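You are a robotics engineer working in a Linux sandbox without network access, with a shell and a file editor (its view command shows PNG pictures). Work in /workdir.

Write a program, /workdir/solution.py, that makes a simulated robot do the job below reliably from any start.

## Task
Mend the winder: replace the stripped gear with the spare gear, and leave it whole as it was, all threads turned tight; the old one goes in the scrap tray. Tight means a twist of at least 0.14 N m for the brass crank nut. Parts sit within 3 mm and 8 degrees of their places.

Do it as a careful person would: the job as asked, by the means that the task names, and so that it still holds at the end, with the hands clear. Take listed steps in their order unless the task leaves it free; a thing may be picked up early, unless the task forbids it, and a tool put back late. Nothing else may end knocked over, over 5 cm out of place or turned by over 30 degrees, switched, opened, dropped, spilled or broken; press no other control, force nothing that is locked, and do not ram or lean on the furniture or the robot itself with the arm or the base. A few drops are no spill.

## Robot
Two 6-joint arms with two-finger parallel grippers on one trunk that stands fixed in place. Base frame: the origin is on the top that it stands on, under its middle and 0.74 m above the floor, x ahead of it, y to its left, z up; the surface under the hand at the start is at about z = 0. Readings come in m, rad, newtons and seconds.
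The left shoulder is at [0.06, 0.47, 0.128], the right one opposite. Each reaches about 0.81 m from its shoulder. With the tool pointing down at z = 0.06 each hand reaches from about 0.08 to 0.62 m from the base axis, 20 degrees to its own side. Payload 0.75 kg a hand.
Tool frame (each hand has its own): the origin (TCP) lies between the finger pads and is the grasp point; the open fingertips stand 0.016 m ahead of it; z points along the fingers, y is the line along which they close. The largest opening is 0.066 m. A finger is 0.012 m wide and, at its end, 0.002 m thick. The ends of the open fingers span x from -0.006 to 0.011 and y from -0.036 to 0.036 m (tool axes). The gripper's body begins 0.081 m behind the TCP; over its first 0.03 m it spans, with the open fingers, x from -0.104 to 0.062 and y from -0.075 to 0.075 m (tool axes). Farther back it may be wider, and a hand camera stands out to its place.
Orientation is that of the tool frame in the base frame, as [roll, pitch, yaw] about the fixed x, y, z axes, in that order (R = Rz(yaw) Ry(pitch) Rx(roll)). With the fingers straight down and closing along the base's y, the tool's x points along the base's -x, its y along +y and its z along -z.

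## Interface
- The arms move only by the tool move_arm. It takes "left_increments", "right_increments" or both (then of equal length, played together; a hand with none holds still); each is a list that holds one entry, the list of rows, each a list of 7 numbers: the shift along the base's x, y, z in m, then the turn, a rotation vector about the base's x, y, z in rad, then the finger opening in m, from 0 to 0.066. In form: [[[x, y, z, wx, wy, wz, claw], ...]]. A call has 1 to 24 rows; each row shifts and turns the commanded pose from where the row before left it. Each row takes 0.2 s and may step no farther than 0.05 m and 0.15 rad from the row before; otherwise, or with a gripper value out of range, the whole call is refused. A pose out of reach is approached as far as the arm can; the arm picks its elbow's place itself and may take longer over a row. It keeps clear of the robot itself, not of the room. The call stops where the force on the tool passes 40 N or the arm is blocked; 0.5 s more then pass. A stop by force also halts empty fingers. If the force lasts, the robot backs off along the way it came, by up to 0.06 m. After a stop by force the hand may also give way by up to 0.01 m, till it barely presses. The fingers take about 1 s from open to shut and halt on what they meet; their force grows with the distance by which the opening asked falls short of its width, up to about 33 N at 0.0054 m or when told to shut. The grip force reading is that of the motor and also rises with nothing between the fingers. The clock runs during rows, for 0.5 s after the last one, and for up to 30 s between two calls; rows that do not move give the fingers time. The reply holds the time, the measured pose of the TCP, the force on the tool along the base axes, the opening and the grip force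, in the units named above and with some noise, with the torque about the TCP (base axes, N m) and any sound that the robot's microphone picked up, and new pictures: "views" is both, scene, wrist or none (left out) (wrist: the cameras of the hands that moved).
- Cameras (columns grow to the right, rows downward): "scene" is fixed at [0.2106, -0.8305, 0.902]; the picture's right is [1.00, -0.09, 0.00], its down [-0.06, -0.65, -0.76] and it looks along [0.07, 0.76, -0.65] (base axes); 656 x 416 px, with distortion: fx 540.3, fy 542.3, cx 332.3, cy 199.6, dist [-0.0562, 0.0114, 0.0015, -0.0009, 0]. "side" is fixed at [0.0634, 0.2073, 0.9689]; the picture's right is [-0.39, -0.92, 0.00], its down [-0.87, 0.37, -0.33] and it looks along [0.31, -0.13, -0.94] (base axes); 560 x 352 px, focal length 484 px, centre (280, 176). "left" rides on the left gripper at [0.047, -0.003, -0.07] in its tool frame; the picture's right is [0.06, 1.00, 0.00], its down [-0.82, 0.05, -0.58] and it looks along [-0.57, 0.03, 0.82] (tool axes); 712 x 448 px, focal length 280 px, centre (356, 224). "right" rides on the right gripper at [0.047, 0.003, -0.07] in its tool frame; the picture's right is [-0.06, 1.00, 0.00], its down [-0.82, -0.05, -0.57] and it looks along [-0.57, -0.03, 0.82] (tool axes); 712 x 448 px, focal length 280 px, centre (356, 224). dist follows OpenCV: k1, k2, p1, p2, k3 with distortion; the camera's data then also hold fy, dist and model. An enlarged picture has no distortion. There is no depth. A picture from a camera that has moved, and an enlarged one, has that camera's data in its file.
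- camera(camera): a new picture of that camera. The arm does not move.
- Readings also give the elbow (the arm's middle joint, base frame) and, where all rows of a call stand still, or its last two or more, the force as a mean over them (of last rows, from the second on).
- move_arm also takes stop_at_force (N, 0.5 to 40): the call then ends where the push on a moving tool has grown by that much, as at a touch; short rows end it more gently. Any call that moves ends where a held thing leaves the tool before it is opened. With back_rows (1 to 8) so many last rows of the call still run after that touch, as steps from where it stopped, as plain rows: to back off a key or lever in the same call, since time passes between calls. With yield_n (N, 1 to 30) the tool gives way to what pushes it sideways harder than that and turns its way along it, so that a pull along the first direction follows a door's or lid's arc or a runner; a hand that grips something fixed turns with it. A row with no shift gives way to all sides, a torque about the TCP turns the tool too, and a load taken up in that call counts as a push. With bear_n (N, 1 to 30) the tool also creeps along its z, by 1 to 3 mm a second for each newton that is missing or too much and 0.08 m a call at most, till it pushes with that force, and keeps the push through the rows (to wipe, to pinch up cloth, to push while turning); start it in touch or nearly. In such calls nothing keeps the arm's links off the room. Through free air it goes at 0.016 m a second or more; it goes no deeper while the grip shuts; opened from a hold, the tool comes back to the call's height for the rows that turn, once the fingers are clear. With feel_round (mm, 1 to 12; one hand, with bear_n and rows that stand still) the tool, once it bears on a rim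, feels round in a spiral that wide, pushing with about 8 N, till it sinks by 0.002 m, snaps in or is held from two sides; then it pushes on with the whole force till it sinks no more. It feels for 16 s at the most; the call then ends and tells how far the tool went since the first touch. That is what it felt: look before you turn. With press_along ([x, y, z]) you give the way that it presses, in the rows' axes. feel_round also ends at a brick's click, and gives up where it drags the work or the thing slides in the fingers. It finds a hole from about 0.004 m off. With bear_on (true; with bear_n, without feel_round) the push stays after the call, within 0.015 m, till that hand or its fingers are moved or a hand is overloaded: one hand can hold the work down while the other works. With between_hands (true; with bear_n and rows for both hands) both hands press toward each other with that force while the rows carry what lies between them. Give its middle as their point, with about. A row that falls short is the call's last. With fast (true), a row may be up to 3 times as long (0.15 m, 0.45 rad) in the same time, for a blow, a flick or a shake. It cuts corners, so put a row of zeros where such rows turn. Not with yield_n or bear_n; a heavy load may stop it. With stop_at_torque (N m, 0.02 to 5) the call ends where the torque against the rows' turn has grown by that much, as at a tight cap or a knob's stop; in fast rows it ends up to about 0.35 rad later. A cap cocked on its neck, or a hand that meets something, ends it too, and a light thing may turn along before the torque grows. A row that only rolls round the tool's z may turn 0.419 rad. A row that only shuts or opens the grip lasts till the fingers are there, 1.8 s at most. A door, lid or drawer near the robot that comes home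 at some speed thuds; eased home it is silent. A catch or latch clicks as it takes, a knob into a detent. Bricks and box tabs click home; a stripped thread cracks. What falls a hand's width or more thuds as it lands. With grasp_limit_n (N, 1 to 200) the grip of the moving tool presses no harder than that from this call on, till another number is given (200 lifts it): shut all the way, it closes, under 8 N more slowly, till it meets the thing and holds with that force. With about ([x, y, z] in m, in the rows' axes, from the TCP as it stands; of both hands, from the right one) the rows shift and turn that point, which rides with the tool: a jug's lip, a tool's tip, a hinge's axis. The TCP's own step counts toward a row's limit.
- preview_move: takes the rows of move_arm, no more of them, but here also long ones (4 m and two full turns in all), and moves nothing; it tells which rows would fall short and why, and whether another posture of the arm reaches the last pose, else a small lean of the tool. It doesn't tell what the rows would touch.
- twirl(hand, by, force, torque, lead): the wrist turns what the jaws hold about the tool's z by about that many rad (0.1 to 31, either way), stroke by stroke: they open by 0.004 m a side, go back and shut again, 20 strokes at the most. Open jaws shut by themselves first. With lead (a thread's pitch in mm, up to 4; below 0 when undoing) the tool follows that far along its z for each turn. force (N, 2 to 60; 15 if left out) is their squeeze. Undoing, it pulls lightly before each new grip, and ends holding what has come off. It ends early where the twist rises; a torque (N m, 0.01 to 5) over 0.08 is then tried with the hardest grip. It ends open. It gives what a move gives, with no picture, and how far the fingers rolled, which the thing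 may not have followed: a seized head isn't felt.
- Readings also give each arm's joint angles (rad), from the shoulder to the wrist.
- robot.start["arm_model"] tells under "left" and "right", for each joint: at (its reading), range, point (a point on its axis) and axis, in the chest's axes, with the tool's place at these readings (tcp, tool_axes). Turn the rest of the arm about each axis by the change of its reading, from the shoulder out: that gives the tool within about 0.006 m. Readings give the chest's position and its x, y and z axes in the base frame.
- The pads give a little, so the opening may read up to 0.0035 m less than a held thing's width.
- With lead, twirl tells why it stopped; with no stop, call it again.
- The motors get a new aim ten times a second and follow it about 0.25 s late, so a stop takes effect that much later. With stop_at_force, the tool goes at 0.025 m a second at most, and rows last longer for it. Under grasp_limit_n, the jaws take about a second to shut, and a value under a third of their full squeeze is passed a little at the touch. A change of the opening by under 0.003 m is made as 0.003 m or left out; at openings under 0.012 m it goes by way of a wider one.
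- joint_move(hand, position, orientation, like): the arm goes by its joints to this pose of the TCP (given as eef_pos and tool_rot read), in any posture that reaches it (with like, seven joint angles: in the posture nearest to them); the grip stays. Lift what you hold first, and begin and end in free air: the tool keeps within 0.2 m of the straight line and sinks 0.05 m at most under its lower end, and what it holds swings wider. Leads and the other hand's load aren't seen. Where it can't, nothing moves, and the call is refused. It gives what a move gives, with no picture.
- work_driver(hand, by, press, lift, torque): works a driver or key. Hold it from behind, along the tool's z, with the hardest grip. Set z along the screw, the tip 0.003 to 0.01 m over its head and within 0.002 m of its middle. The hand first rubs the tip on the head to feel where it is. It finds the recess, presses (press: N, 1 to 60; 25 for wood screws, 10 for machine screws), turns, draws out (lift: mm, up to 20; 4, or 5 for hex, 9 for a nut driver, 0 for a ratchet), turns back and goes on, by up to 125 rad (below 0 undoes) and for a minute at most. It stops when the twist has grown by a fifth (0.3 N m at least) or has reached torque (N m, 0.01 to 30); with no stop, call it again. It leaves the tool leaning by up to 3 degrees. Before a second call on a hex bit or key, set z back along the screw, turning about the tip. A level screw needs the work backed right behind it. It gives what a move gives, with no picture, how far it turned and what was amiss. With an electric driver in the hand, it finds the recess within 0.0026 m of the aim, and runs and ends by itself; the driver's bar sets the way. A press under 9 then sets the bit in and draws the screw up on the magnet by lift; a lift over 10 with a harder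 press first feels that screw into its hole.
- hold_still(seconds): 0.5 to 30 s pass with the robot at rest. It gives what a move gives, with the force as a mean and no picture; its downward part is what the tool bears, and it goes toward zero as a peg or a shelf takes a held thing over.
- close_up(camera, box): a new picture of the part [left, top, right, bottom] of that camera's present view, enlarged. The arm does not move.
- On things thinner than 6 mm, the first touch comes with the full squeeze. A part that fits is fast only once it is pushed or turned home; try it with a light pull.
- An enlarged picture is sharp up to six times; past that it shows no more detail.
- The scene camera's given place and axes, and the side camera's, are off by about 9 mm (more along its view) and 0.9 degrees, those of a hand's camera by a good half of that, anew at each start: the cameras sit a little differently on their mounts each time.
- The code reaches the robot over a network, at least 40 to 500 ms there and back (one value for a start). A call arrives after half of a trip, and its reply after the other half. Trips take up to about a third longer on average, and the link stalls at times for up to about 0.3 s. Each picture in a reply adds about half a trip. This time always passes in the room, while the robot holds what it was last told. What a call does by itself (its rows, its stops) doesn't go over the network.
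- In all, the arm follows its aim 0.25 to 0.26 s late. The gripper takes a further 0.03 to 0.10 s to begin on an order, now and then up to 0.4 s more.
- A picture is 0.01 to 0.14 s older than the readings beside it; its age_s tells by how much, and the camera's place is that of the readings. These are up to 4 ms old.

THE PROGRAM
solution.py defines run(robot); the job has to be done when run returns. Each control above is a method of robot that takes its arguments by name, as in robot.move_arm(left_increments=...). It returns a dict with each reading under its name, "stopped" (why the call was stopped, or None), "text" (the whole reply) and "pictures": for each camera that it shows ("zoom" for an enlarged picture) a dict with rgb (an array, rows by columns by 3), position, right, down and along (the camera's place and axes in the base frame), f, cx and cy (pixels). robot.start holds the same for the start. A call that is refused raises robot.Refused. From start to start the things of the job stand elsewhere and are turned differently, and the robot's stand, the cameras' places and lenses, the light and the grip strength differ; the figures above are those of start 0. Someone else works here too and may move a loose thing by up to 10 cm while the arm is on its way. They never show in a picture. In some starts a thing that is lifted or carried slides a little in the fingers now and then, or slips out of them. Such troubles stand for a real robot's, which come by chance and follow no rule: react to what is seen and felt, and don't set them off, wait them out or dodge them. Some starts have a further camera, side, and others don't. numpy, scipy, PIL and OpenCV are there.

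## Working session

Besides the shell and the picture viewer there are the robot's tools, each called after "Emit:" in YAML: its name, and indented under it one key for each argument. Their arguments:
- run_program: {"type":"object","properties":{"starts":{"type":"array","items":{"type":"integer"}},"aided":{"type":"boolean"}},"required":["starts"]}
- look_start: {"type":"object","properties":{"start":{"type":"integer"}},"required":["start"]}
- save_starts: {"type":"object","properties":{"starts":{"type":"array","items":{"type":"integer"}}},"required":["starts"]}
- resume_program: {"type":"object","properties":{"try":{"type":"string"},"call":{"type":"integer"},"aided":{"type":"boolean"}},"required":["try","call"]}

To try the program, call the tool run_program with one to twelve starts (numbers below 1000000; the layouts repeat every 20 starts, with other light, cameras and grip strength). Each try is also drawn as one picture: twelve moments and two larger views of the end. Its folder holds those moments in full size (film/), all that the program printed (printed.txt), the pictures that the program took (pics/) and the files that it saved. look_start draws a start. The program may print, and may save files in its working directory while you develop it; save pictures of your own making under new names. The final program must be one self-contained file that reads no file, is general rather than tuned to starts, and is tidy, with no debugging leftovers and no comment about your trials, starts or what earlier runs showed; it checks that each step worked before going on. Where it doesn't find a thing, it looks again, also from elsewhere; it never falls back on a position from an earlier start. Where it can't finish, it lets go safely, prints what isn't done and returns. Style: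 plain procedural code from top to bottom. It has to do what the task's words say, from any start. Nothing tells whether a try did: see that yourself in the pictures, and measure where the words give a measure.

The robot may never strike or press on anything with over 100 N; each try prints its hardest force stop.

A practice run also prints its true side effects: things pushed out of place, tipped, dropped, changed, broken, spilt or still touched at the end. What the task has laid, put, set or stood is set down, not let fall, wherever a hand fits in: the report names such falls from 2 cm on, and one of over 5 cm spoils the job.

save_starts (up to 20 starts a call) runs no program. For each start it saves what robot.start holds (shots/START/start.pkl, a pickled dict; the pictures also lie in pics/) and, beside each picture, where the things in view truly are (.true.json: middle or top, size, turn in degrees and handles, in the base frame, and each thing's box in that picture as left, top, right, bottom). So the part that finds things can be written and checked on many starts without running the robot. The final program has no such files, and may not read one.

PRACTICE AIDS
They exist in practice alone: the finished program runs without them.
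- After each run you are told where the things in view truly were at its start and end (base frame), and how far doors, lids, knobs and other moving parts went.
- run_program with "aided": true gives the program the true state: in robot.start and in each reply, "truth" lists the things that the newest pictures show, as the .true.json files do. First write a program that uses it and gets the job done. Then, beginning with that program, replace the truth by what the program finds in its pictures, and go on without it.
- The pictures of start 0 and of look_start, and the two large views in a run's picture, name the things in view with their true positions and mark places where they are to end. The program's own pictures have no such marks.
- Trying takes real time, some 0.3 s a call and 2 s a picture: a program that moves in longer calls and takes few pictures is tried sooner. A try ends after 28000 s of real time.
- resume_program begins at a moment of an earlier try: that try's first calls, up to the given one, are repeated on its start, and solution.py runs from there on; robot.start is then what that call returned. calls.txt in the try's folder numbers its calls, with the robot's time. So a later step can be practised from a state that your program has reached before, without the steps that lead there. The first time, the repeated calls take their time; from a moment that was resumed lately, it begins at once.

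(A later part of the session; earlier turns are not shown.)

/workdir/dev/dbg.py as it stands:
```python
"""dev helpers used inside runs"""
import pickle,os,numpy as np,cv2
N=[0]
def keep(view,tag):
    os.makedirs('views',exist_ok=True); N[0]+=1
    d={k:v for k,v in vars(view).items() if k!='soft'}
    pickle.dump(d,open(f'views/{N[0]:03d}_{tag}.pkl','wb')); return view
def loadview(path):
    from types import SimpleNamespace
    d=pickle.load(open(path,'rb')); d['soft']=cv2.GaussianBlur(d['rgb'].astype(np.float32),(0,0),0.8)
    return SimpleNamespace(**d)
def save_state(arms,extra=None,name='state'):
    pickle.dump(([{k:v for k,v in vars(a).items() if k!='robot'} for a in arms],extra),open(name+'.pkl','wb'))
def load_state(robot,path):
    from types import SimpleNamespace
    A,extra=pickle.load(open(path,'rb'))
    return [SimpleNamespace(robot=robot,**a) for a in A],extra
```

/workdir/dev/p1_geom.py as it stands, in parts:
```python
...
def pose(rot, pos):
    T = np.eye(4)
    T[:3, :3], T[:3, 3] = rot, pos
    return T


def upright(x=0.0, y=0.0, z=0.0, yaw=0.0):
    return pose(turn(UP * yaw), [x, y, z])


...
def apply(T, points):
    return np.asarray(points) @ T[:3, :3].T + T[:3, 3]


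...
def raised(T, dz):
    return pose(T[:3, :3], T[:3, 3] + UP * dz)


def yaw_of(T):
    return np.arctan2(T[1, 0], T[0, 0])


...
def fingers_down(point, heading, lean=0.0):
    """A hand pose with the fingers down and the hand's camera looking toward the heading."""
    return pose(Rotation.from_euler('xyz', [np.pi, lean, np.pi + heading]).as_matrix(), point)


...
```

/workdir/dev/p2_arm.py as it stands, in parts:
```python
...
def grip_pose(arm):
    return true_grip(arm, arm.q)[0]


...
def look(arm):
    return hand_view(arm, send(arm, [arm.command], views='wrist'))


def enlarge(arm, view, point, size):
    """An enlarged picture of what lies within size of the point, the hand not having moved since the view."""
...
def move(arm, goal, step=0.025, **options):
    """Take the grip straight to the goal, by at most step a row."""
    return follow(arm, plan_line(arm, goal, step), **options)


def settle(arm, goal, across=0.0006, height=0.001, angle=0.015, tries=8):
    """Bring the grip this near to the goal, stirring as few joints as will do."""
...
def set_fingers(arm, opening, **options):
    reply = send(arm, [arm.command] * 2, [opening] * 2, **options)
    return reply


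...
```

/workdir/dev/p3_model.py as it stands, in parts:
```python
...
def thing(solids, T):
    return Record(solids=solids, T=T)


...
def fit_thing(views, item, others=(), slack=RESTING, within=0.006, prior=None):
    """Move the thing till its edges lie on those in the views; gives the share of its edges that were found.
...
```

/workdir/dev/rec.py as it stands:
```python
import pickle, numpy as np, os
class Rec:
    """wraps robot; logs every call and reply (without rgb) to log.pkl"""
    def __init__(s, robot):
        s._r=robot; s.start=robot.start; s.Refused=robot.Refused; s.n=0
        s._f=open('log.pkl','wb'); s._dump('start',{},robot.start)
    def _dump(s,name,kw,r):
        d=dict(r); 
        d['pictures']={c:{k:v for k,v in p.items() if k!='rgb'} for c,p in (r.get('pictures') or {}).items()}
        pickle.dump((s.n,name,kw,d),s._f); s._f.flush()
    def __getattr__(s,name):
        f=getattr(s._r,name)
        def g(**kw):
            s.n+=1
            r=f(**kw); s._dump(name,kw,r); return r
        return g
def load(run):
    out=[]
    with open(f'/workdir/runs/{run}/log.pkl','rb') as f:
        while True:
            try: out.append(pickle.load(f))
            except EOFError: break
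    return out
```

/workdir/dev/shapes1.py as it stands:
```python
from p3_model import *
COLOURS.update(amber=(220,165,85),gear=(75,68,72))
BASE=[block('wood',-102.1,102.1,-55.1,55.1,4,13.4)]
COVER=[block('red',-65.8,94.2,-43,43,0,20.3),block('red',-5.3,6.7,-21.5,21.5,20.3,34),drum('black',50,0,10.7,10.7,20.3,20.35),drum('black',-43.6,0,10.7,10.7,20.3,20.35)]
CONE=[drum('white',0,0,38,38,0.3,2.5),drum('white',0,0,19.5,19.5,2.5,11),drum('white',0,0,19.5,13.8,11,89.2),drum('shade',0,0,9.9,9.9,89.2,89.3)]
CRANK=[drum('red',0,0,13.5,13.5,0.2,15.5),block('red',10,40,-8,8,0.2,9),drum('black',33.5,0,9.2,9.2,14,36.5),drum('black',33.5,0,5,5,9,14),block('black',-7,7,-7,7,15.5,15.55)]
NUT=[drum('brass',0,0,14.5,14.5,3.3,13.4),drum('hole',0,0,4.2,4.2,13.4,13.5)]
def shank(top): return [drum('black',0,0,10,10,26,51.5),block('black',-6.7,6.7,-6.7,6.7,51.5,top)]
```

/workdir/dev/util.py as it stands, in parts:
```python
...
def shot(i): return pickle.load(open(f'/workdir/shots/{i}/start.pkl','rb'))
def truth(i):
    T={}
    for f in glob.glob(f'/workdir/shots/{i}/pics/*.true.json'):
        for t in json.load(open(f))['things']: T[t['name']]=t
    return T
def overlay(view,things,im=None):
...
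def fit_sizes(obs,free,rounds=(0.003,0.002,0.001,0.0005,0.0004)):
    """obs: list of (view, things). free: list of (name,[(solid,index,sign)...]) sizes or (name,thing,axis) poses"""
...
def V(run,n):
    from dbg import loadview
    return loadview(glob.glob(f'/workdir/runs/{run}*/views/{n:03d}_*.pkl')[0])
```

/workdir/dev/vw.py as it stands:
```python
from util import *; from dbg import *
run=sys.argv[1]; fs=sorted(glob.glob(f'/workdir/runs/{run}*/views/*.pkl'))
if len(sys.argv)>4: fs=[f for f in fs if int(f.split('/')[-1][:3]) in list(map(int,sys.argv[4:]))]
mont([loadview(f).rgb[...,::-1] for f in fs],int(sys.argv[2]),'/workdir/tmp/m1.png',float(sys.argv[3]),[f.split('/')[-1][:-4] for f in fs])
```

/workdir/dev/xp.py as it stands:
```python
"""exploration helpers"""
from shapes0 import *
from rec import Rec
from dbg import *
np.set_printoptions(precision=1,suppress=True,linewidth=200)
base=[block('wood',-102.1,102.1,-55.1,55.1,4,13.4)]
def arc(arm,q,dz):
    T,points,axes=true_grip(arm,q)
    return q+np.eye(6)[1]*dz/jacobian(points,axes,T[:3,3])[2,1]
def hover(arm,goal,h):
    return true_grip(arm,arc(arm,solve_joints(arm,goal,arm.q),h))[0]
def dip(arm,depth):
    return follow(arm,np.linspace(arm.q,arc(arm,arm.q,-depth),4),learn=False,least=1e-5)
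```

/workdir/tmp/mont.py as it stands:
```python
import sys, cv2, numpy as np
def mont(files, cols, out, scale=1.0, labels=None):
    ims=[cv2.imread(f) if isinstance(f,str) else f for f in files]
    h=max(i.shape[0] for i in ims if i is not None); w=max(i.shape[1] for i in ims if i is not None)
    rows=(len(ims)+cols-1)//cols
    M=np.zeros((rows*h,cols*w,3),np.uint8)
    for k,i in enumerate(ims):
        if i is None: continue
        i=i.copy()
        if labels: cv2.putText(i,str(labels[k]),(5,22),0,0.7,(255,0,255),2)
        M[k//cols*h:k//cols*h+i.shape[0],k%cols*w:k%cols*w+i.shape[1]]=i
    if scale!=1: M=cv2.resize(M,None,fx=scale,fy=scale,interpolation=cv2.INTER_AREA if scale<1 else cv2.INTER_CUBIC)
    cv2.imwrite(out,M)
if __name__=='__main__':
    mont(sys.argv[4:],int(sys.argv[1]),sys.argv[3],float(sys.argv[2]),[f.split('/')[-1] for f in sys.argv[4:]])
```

View /workdir/tmp/m1.png

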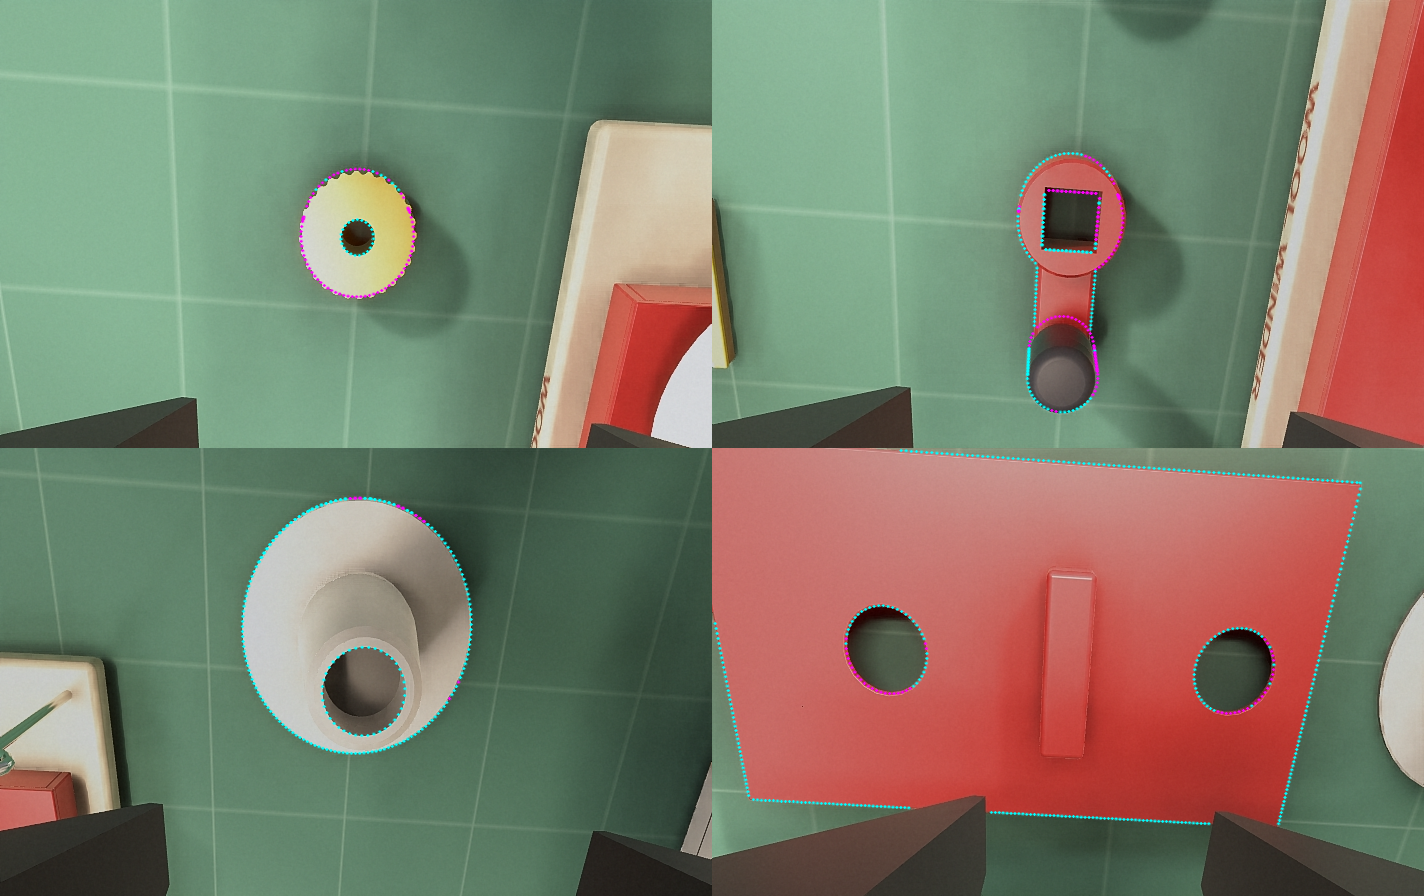

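```bash
cd /workdir/dev; cat > an17.py <<'E'
from shapes1 import *
from util import *; from dbg import *
def S(s,*i): return [(s,k,1) for k in i]
def SQ(s): return [(s,0,-1),(s,1,1),(s,2,-1),(s,3,1)]
c=CRANK
t=thing(c,upright(.1297,.133,0,-np.pi/2)); vs=[V('018',n) for n in (20,21,22,23,25,31,48)]
fit_thing(vs,t)
fit_sizes([(v,[t]) for v in vs],[('ax',t,0),('ay',t,1),('aw',t,5),('R',S(c[0],2,3)),('top',S(c[0],5)+S(c[4],4,5)),('sq',SQ(c[4])),('kx',S(c[2],0)+S(c[3],0)),('kr',S(c[2],2,3)),('ktop',S(c[2],5)),('kbot',S(c[2],4)+S(c[3],5)),('aw',[(c[1],2,-1),(c[1],3,1)]),('ah',S(c[1],5)+S(c[3],4))])
mont([overlay(v,[t]) for v in vs[:6]],3,'/workdir/tmp/m1.png',0.8)
E
python3 an17.py
cat > ../solution.py <<'E'
import sys; sys.path.insert(0,'/workdir/dev')
from xp import *
from shapes1 import *
def run(robot):
    robot=Rec(robot); F=open('out.txt','w')
    def P(*a): print(robot.n,*a,file=F,flush=True)
    arms,W=load_state(robot,'/workdir/runs/018_start14/s159.pkl'); L,R=arms
    W=pickle.load(open('/workdir/dev/W18.pkl','rb'))
    def G(p,hd,lean=0): return fingers_down(apply(W,p),yaw_of(W)+hd,lean)
    def snap(tag,*zs):
        v=keep(look(L),tag); out=[v]
        for p,s in zs: out.append(keep(enlarge(L,v,p,s),tag+'z'))
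        return out
    def ind(T): return np.r_[T[:3,3]*1000,np.degrees(Rotation.from_matrix(T[:3,:3]).as_euler('xyz'))]
    def over(g,high):
        move(L,pose(grip_pose(L)[:3,:3],[*grip_pose(L)[:2,3],high])); move(L,pose(g[:3,:3],[*g[:2,3],high]),0.04)
    def take(name,sol,at,hd,o,lift,size):
        t=thing(sol,pickle.load(open(f'/workdir/tmp/{name}18.pkl','rb'))); t.T=upright(*t.T[:2,3],0,yaw_of(t.T))
        if name in('nut','cone'): t.T=upright(*t.T[:2,3],0,-np.pi/2)
        g=lambda:fingers_down(apply(t.T,at),yaw_of(t.T)+hd)
        over(g(),0.19); set_fingers(L,o); move(L,raised(g(),0.04)); vs=snap(name+'0',(t.T[:3,3],size)); P(name,'fit',fit_thing(vs,t),ind(t.T))
        move(L,raised(g(),0.015)); settle(L,raised(g(),0.015),0.0008,0.002); move(L,g(),0.005); settle(L,g())
        set_fingers(L,0,grasp_limit_n=200); vs=snap(name+'1',(t.T[:3,3],size)); P(' w',L.opening,fit_thing(vs,t,within=0.003),ind(t.T))
        hold=inv(grip_pose(L))@t.T
        move(L,raised(g(),lift),0.01); vs=snap(name+'2',((grip_pose(L)@hold)[:3,3],size))
        t.T=grip_pose(L)@hold; s=fit_thing(vs,t,slack=[0.002]*3+[0.03]*3,within=0.003); P(' inhand',s,gap(t.T,grip_pose(L)@hold)*1e3)
        return hold
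    def trial(name,hold,seat,entry,dx,dy,a,depth=0.009):
        S=W@upright(seat[0]+dx,dy,seat[1],a); e=raised(S,entry)@inv(hold); h=hover(L,e,0.003)
        move(L,raised(h,0.002)); ok=settle(L,h,0.0005,0.001,0.006)
        rel=lambda:ind(inv(W@upright(seat[0],0,seat[1]))@grip_pose(L)@hold)
        P('try',name,dx,dy,a,ok,rel()); dip(L,depth); P('   dip',rel())
        r=move(L,raised(S,-0.003)@inv(hold),0.003,learn=False); P('   down',rel(),r['stopped'],r.get('sound'))
        snap(name+'in')
    def out(hold,seat,h): move(L,raised(W@upright(seat[0],0,seat[1]),h)@inv(hold),0.004)
    def leave(o,high):
        set_fingers(L,o); move(L,raised(grip_pose(L),0.03),0.006); move(L,pose(grip_pose(L)[:3,:3],[*grip_pose(L)[:2,3],high])); snap('left',(apply(W,[0,0,0.05]),0.07)); save_state(arms,W,f's{robot.n}')
    hold=take('cover',COVER,[0.0007,0.002,0.023],np.pi/2,0.028,0.09,0.09); seat=(0,0.016)
    over(W@inv(hold),0.125)
    for d in ((0.002,0,0),(0,0.002,0),(0,0,0.03),(0,0,0)):
        trial('cover',hold,seat,0.05,*d,0.012)
        if any(d): out(hold,seat,0.056)
    leave(0.028,0.14)
    hold=take('cone',CONE,[0.0015,0,0.063],0,0.05,0.09,0.05); seat=(-0.0436,0.052)
    over(W@upright(seat[0])@inv(hold),0.17)
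    for d in ((0.001,0,0),(0,0.002,0),(0,-0.003,0),(0,0,0.1),(0,0,0.25),(0,0,0)):
        trial('cone',hold,seat,0.014,*d)
        if any(d): out(hold,seat,0.02)
    leave(0.05,0.19)
E
```

```text
R=13.90(0.04)  top=15.83(0.12)  sq=-7.26(0.02)  kx=35.01(0.08)  kr=8.77(0.04)  ktop=36.13(0.19)  kbot=14.54(0.28)  aw=-7.90(0.05)  ah=9.17(0.35)
```

Emit:
resume_program:
  try: "018_start14"
  call: 306

```text
start 14: the program ran to its end; ended at 811 s after 137 calls; force stops 0; side effects: none; picture: runs/020_start14/film.png
truly, at the start (base frame, m): wool winder base middle [0.24, 0.133, 0.05], turned -90.0 degrees; large black gear middle [0.24, 0.083, 0.042], turned -90.0 degrees; spare gear middle [0.208, -0.076, 0.013], turned -61.0 degrees; red gear cover middle [0.24, 0.119, 0.033], turned -90.0 degrees; white winding cone middle [0.24, 0.177, 0.097], turned -90.0 degrees; red crank middle [0.24, 0.067, 0.071], turned -90.0 degrees; brass crank nut middle [0.24, 0.083, 0.076], turned -90.0 degrees; winder scrap top [0.415, -0.106, 0.004], turned -105.0 degrees; yellow t-shirt middle [0.3, -0.43, 0.04], its own corners (two of the hem, then the upper outer ends) [[0.287, -0.46, 0.012], [0.296, -0.402, 0.007], [0.271, -0.344, 0.006], [0.354, -0.48, 0.006]], the middle of its top edge [0.304, -0.387, 0.051], 17% lying open; cream sewing basket middle [0.402, -0.422, 0.028], turned -90.0 degrees; pink t-shirt middle [0.503, -0.425, 0.037], its own corners (two of the hem, then the upper outer ends) [[0.459, -0.426, 0.006], [0.504, -0.439, 0.006], [0.553, -0.503, 0.006], [0.495, -0.322, 0.009]], the middle of its top edge [0.553, -0.396, 0.007], 20% lying open; blue tray middle [0.314, 0.448, 0.007], turned -95.0 degrees; wool winder leaflet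 middle [0.607, 0.155, 0.133], turned -90.0 degrees
truly, at the end (base frame, m): wool winder base middle [0.241, 0.129, 0.05], turned -89.0 degrees; large black gear middle [0.242, 0.079, 0.042], turned -89.0 degrees; spindle pinion middle [0.241, 0.172, 0.041], turned -81.0 degrees; spare gear middle [0.208, -0.076, 0.013], turned -61.0 degrees; red gear cover middle [0.444, 0.118, 0.017], turned -91.0 degrees; white winding cone middle [0.227, 0.243, 0.032], turned 117.0 degrees; red crank middle [0.129, 0.119, 0.019], turned -90.0 degrees; brass crank nut middle [0.129, 0.201, 0.007], turned 17.0 degrees; stripped gear middle [0.241, 0.136, 0.024], turned -89.0 degrees; winder scrap top [0.415, -0.106, 0.004], turned -105.0 degrees; yellow t-shirt middle [0.3, -0.43, 0.04], its own corners (two of the hem, then the upper outer ends) [[0.287, -0.46, 0.012], [0.296, -0.402, 0.007], [0.271, -0.344, 0.006], [0.354, -0.48, 0.006]], the middle of its top edge [0.304, -0.387, 0.051], 17% lying open; yellow corner tile middle [0.01, 0.11, 0.012], turned -91.0 degrees; yellow spares tray middle [0.208, -0.076, 0.007], turned -61.0 degrees; cream sewing basket middle [0.402, -0.422, 0.028], turned -90.0 degrees; blue tray middle [0.314, 0.448, 0.007], turned -95.0 degrees; pink t-shirt middle [0.503, -0.425, 0.037], its own corners (two of the hem, then the upper outer ends) [[0.459, -0.426, 0.006], [0.504, -0.439, 0.006], [0.553, -0.503, 0.006], [0.495, -0.322, 0.009]], the middle of its top edge [0.553, -0.396, 0.007], 20% lying open
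```

```bash
cd /workdir/dev; cat ../runs/020_start14/out.txt; cat ../runs/020_start14/printed.txt | tail; python3 vw.py 020 4 0.55
```

```text
7 cover fit 0.031336510726205226 [384.9 110.1   0.   -0.   -0.  -92.6]
16  w 0.0 0.026977907187280558 [384.  109.7  -0.   -0.   -0.  -92.1]
19  inhand 0.019845281397156845 [ 0.3 -0.8  0.2  3.5  0.5  3. ]
24 try cover 0.002 0 0 True [ 2.5 -0.2 53.9  0.1 -0.6  0.2]
25    dip [ 1.  -1.1 40.5 -0.9  1.2  0.2]
26    down [ 3.6  0.6 -3.5  0.1  0.2 -0.2] None None
31 try cover 0 0.002 0 True [ 0.5  2.2 52.5  0.  -0.4 -0. ]
32    dip [-1.2  1.9 42.5 -0.5  1.   0.1]
33    down [ 0.9  1.8 -1.6  0.2 -0.2 -0.1] None None
43 try cover 0 0 0.03 True [ 0.5 -0.1 52.4  0.2 -0.2  1.6]
44    dip [-1.  -0.8 42.3 -0.6  1.1  1.6]
45    down [ 0.9 -0.3 -0.   0.1 -0.4  1.8] None None
52 try cover 0 0 0 True [ 0.3  0.2 53.2  0.5 -0.3 -0.1]
53    dip [-0.2 -2.  42.  -0.4  1.  -0.3]
54    down [ 2.3 -0.2 -1.4  0.1 -0.4  0. ] None None
66 cone fit 0.9451754385964912 [381.  240.4  -0.   -0.    0.  -90. ]
80  w 0.0296 0.8865895411085728 [381.5 240.3  -0.   -0.    0.  -90. ]
83  inhand 0.923922112593611 [-0.1 -0.1 -0.1  1.7  2.1  0. ]
89 try cone 0.001 0 0 True [ 1.4  0.2 16.4  0.3 -0.2  0. ]
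90    dip [ 0.  -0.4  7.6 -0.3  1.1  0. ]
91    down [ 1.6  0.7 -0.4  0.  -0.2  0.1] None None
96 try cone 0 0.002 0 True [ 0.7  2.6 16.8  0.1 -0.6 -0.2]
97    dip [-0.3  1.3  8.6 -0.5  0.6 -0.2]
98    down [ 1.6  0.8  0.2 -0.2 -0.1  0.2] None None
102 try cone 0 -0.003 0 True [ 0.4 -2.4 16.8  0.1 -0.4 -0.1]
103    dip [ 0.1 -2.4 13.9  0.1 -0.  -0.2]
104    down [ 2.1 -0.6  0.3  0.5 -0.6  0.1] None None
110 try cone 0 0 0.1 True [ 0.9  0.1 17.7  0.3 -0.5  5.7]
111    dip [ 0.2 -0.2 11.8 -0.3  0.4  5.6]
112    down [ 1.3  1.2  0.3 -0.1 -0.2  5.7] None None
122 try cone 0 0 0.25 True [ 0.7  0.6 17.3  0.3 -0.4 14.6]
123    dip [ 1.3 -0.2 12.6 -0.   0.1 14.6]
124    down [10.7  2.4 11.3  0.6 -2.8 13.9] None None
129 try cone 0 0 0 True [ 0.8 -0.  17.2  0.3 -0.6 -0.1]
130    dip [ 0.3  0.2 15.2  0.3 -0.2  0. ]
131    down [ 7.6  2.5 14.2  1.2 -2.5 -0. ] None None
```

View /workdir/tmp/m1.png

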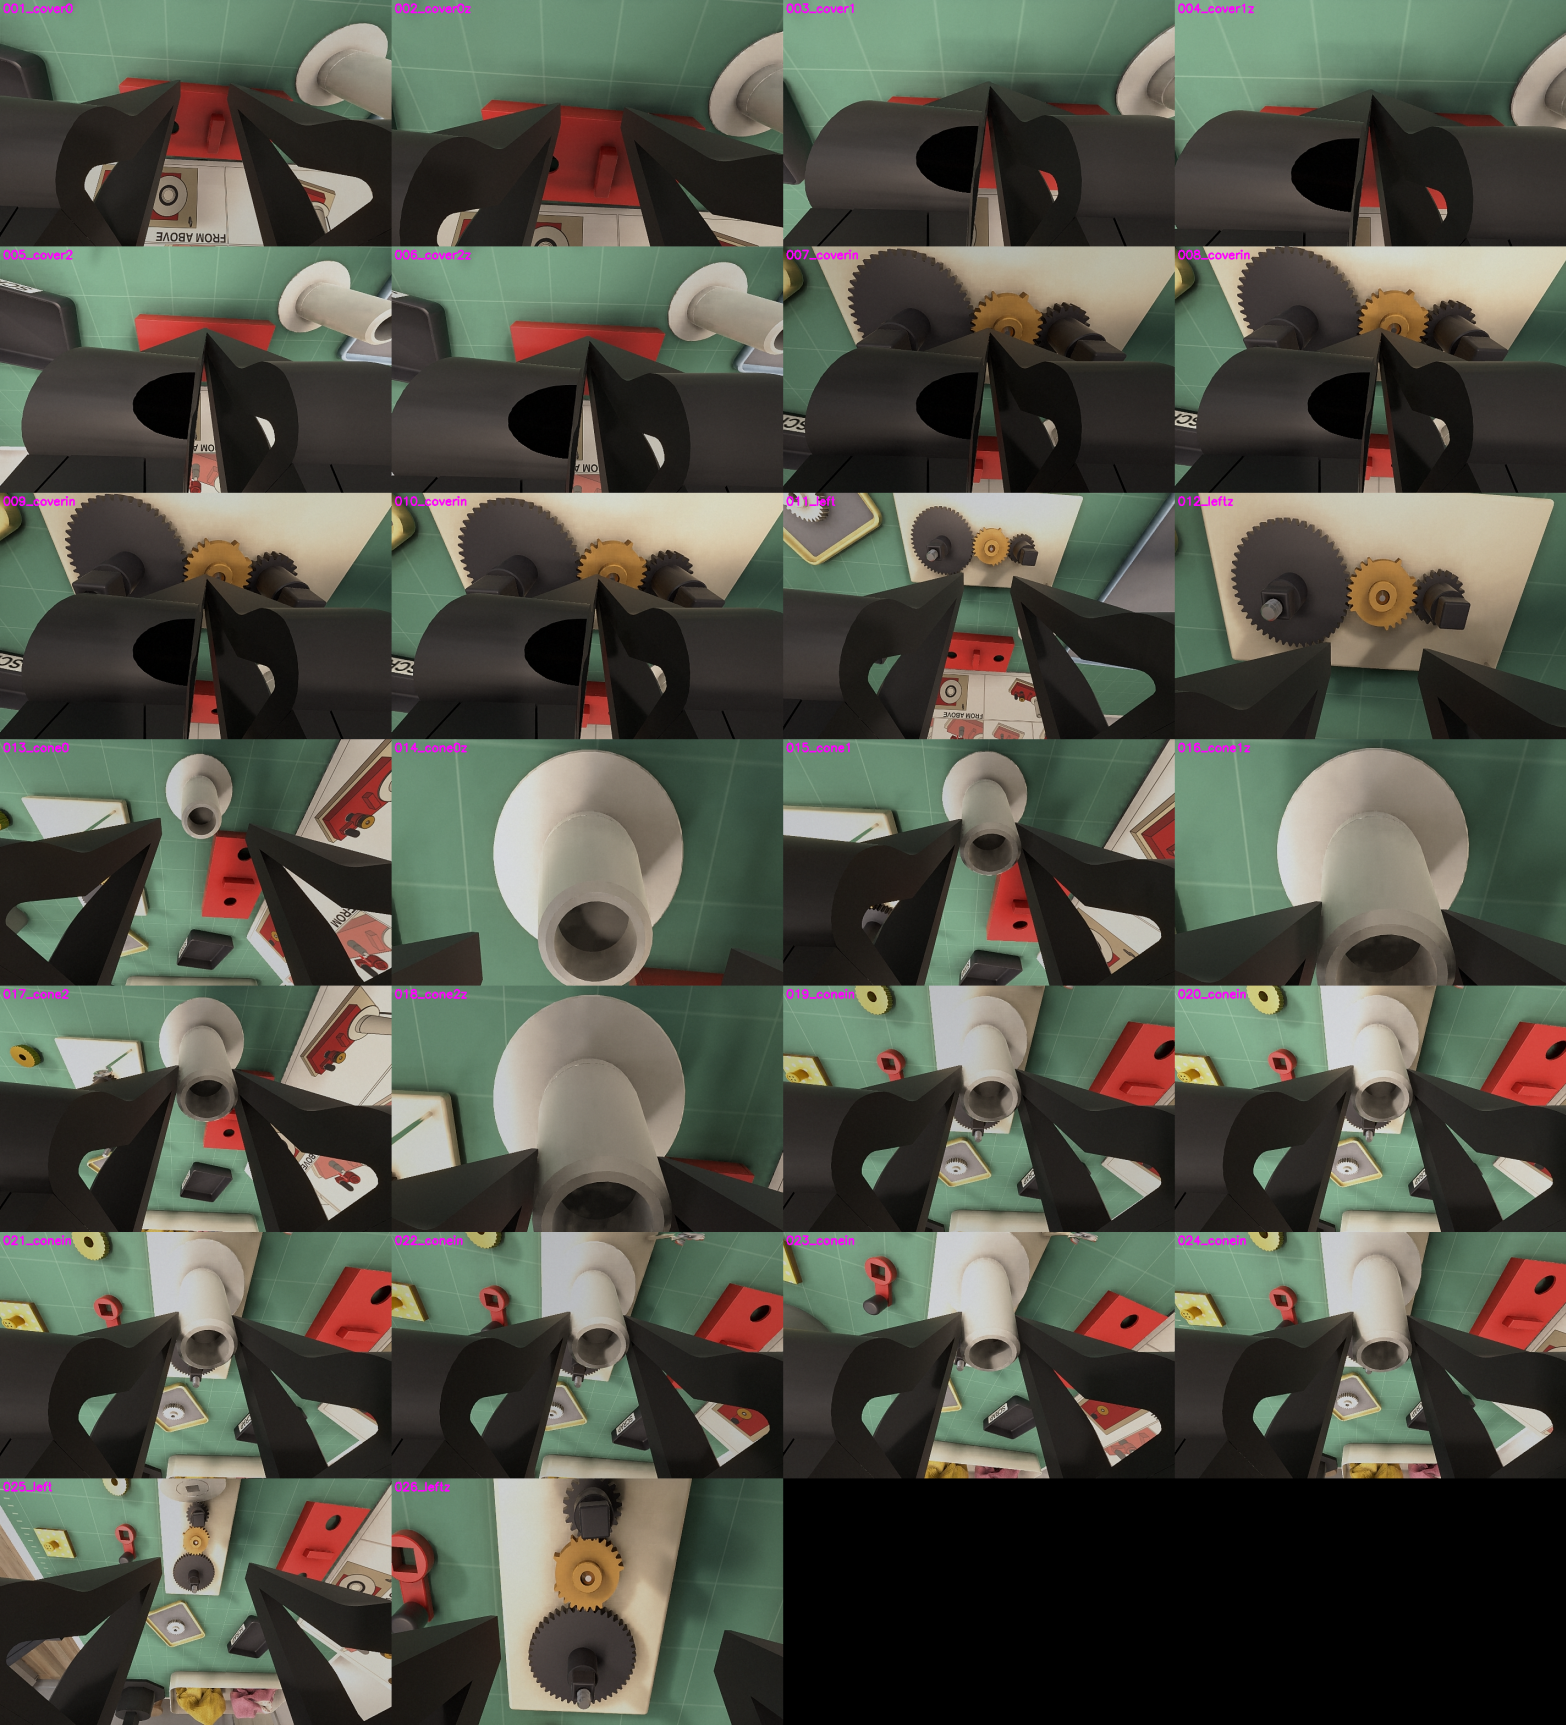

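```bash
cd /workdir/dev
cat > an18.py <<'E'
from util import *
S=520
def px(x,y): return (int((0.68-y)*S*0.6),int((0.72-x)*S*0.6))
ims=[]
for i in range(20):
    T=truth(i); im=np.full((int(0.8*S*0.6),int(1.36*S*0.6),3),(140,190,130),np.uint8)
    for n,t in T.items():
        if 'size' not in t: continue
        c=t.get('centre',t.get('top')); a=np.radians(t['yaw']); sx,sy=t['size'][:2]
        P=[px(c[0]+np.cos(a)*u*sx/2-np.sin(a)*v*sy/2,c[1]+np.sin(a)*u*sx/2+np.cos(a)*v*sy/2) for u,v in((1,1),(1,-1),(-1,-1),(-1,1))]
        col=(0,0,220) if 'red' in n else (200,120,0) if 'blue' in n else (0,200,220) if 'yellow' in n else (0,0,0) if 'scrap' in n else (255,255,255)
        cv2.polylines(im,[np.array(P)],True,col,1)
    for y in(.47,-.47):
        cv2.circle(im,px(.06,y),int(.58*S*.6),(90,90,90),1); cv2.circle(im,px(.06,y),int(.06*S*.6),(40,40,40),-1)
    cv2.circle(im,px(0,0),int(.05*S*.6),(40,40,40),-1)
    ims.append(im)
mont(ims,4,'/workdir/tmp/m1.png',1,list(range(20)))
E
python3 an18.py
```

```text
(no output)
```

View /workdir/tmp/m1.png

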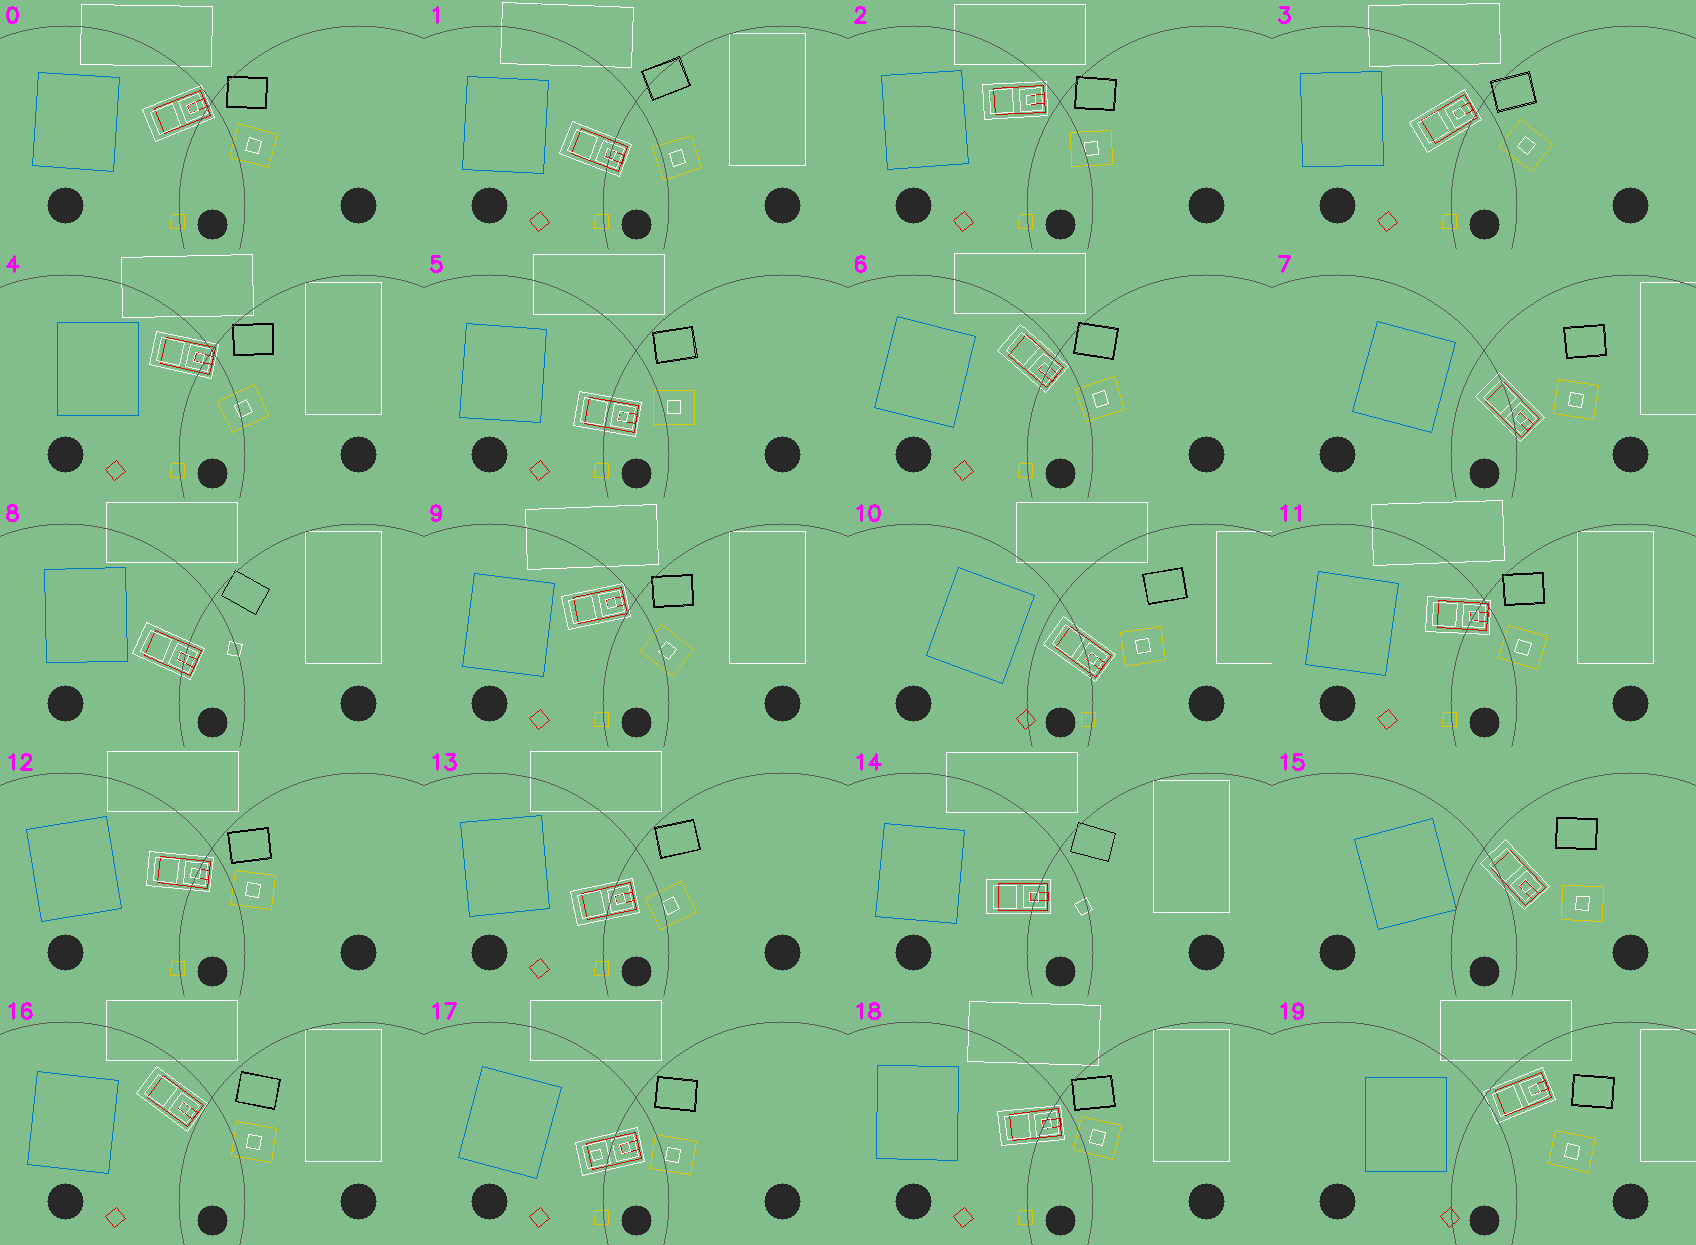

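```bash
cd /workdir/dev; python3 - <<'E'
from util import *
mont([shot(i)['pictures']['left']['rgb'][...,::-1] for i in range(20)],4,'/workdir/tmp/m1.png',0.58,list(range(20)))
mont([shot(i)['pictures']['right']['rgb'][...,::-1] for i in range(20)],4,'/workdir/tmp/m2.png',0.58,list(range(20)))
for i in range(20):
    s=shot(i); print(i,np.round(s['left_eef_pos'],2),np.round(s['right_eef_pos'],2),np.round(s['left_tool_rot'],1),np.round(s['right_tool_rot'],1))
print(s['arm_model']['left']['range'])
E
```

```text
0 [0.42 0.34 0.25] [ 0.29 -0.04  0.29] [ 3.1 -0.  -3.1] [-3.1 -0.  -3.1]
1 [0.28 0.22 0.32] [ 0.35 -0.05  0.25] [ 3.1 -0.  -3.1] [-3.1 -0.  -3.1]
2 [0.28 0.21 0.31] [ 0.29 -0.02  0.25] [ 3.1 -0.   3.1] [-3.1 -0.  -3.1]
3 [0.35 0.23 0.25] [ 0.29 -0.03  0.25] [ 3.1 -0.   3.1] [-3.1 -0.  -3.1]
4 [0.31 0.17 0.25] [ 0.33 -0.12  0.25] [ 3.1 -0.   3.1] [-3.1 -0.  -3.1]
5 [0.39 0.34 0.25] [ 0.29 -0.03  0.25] [ 3.1 -0.   3.1] [-3.1 -0.  -3.1]
6 [0.35 0.23 0.25] [ 0.29 -0.05  0.29] [ 3.1 -0.   3.1] [-3.1 -0.  -3.1]
7 [0.4  0.47 0.29] [ 0.33 -0.45  0.29] [ 3.1 -0.  -3.1] [-3.1 -0.  -3.1]
8 [0.43 0.42 0.25] [ 0.3  -0.47  0.33] [ 3.1 -0.   3.1] [-3.1 -0.  -3.1]
9 [0.31 0.18 0.28] [ 0.35 -0.07  0.25] [ 3.1 -0.  -3.1] [-3.1 -0.  -3.1]
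10 [0.29 0.03 0.25] [ 0.32 -0.27  0.25] [ 3.1 -0.   3.1] [-3.1 -0.  -3.1]
11 [0.29 0.2  0.28] [ 0.34 -0.11  0.25] [ 3.1 -0.  -3.1] [-3.1 -0.   3.1]
12 [0.31 0.18 0.25] [ 0.29 -0.03  0.25] [ 3.1 -0.   3.1] [-3.1 -0.  -3.1]
13 [0.31 0.28 0.3 ] [ 0.28 -0.06  0.29] [ 3.1 -0.  -3.1] [-3.1 -0.  -3.1]
14 [0.29 0.31 0.34] [ 0.3  -0.47  0.33] [ 3.1 -0.  -3.1] [-3.1 -0.   3.1]
15 [0.3  0.47 0.33] [ 0.3  -0.29  0.35] [ 3.1 -0.  -3.1] [-3.1 -0.  -3.1]
16 [0.34 0.24 0.25] [ 0.34 -0.08  0.25] [ 3.1 -0.  -3.1] [-3.1 -0.  -3.1]
17 [0.28 0.21 0.32] [ 0.29 -0.04  0.27] [ 3.1 -0.   3.1] [-3.1 -0.  -3.1]
18 [0.31 0.18 0.29] [ 0.35 -0.06  0.25] [ 3.1 -0.   3.1] [-3.1 -0.  -3.1]
19 [0.29 0.04 0.25] [ 0.36 -0.39  0.31] [ 3.1 -0.   3.1] [-3.1 -0.  -3.1]
[[-3.05433, 3.05433], [-1.81514, 1.22173], [0.0, 0.0], [0.03491, 3.10669], [-3.05433, 3.05433], [-1.8326, 2.19911], [-3.05433, 3.05433]]
```

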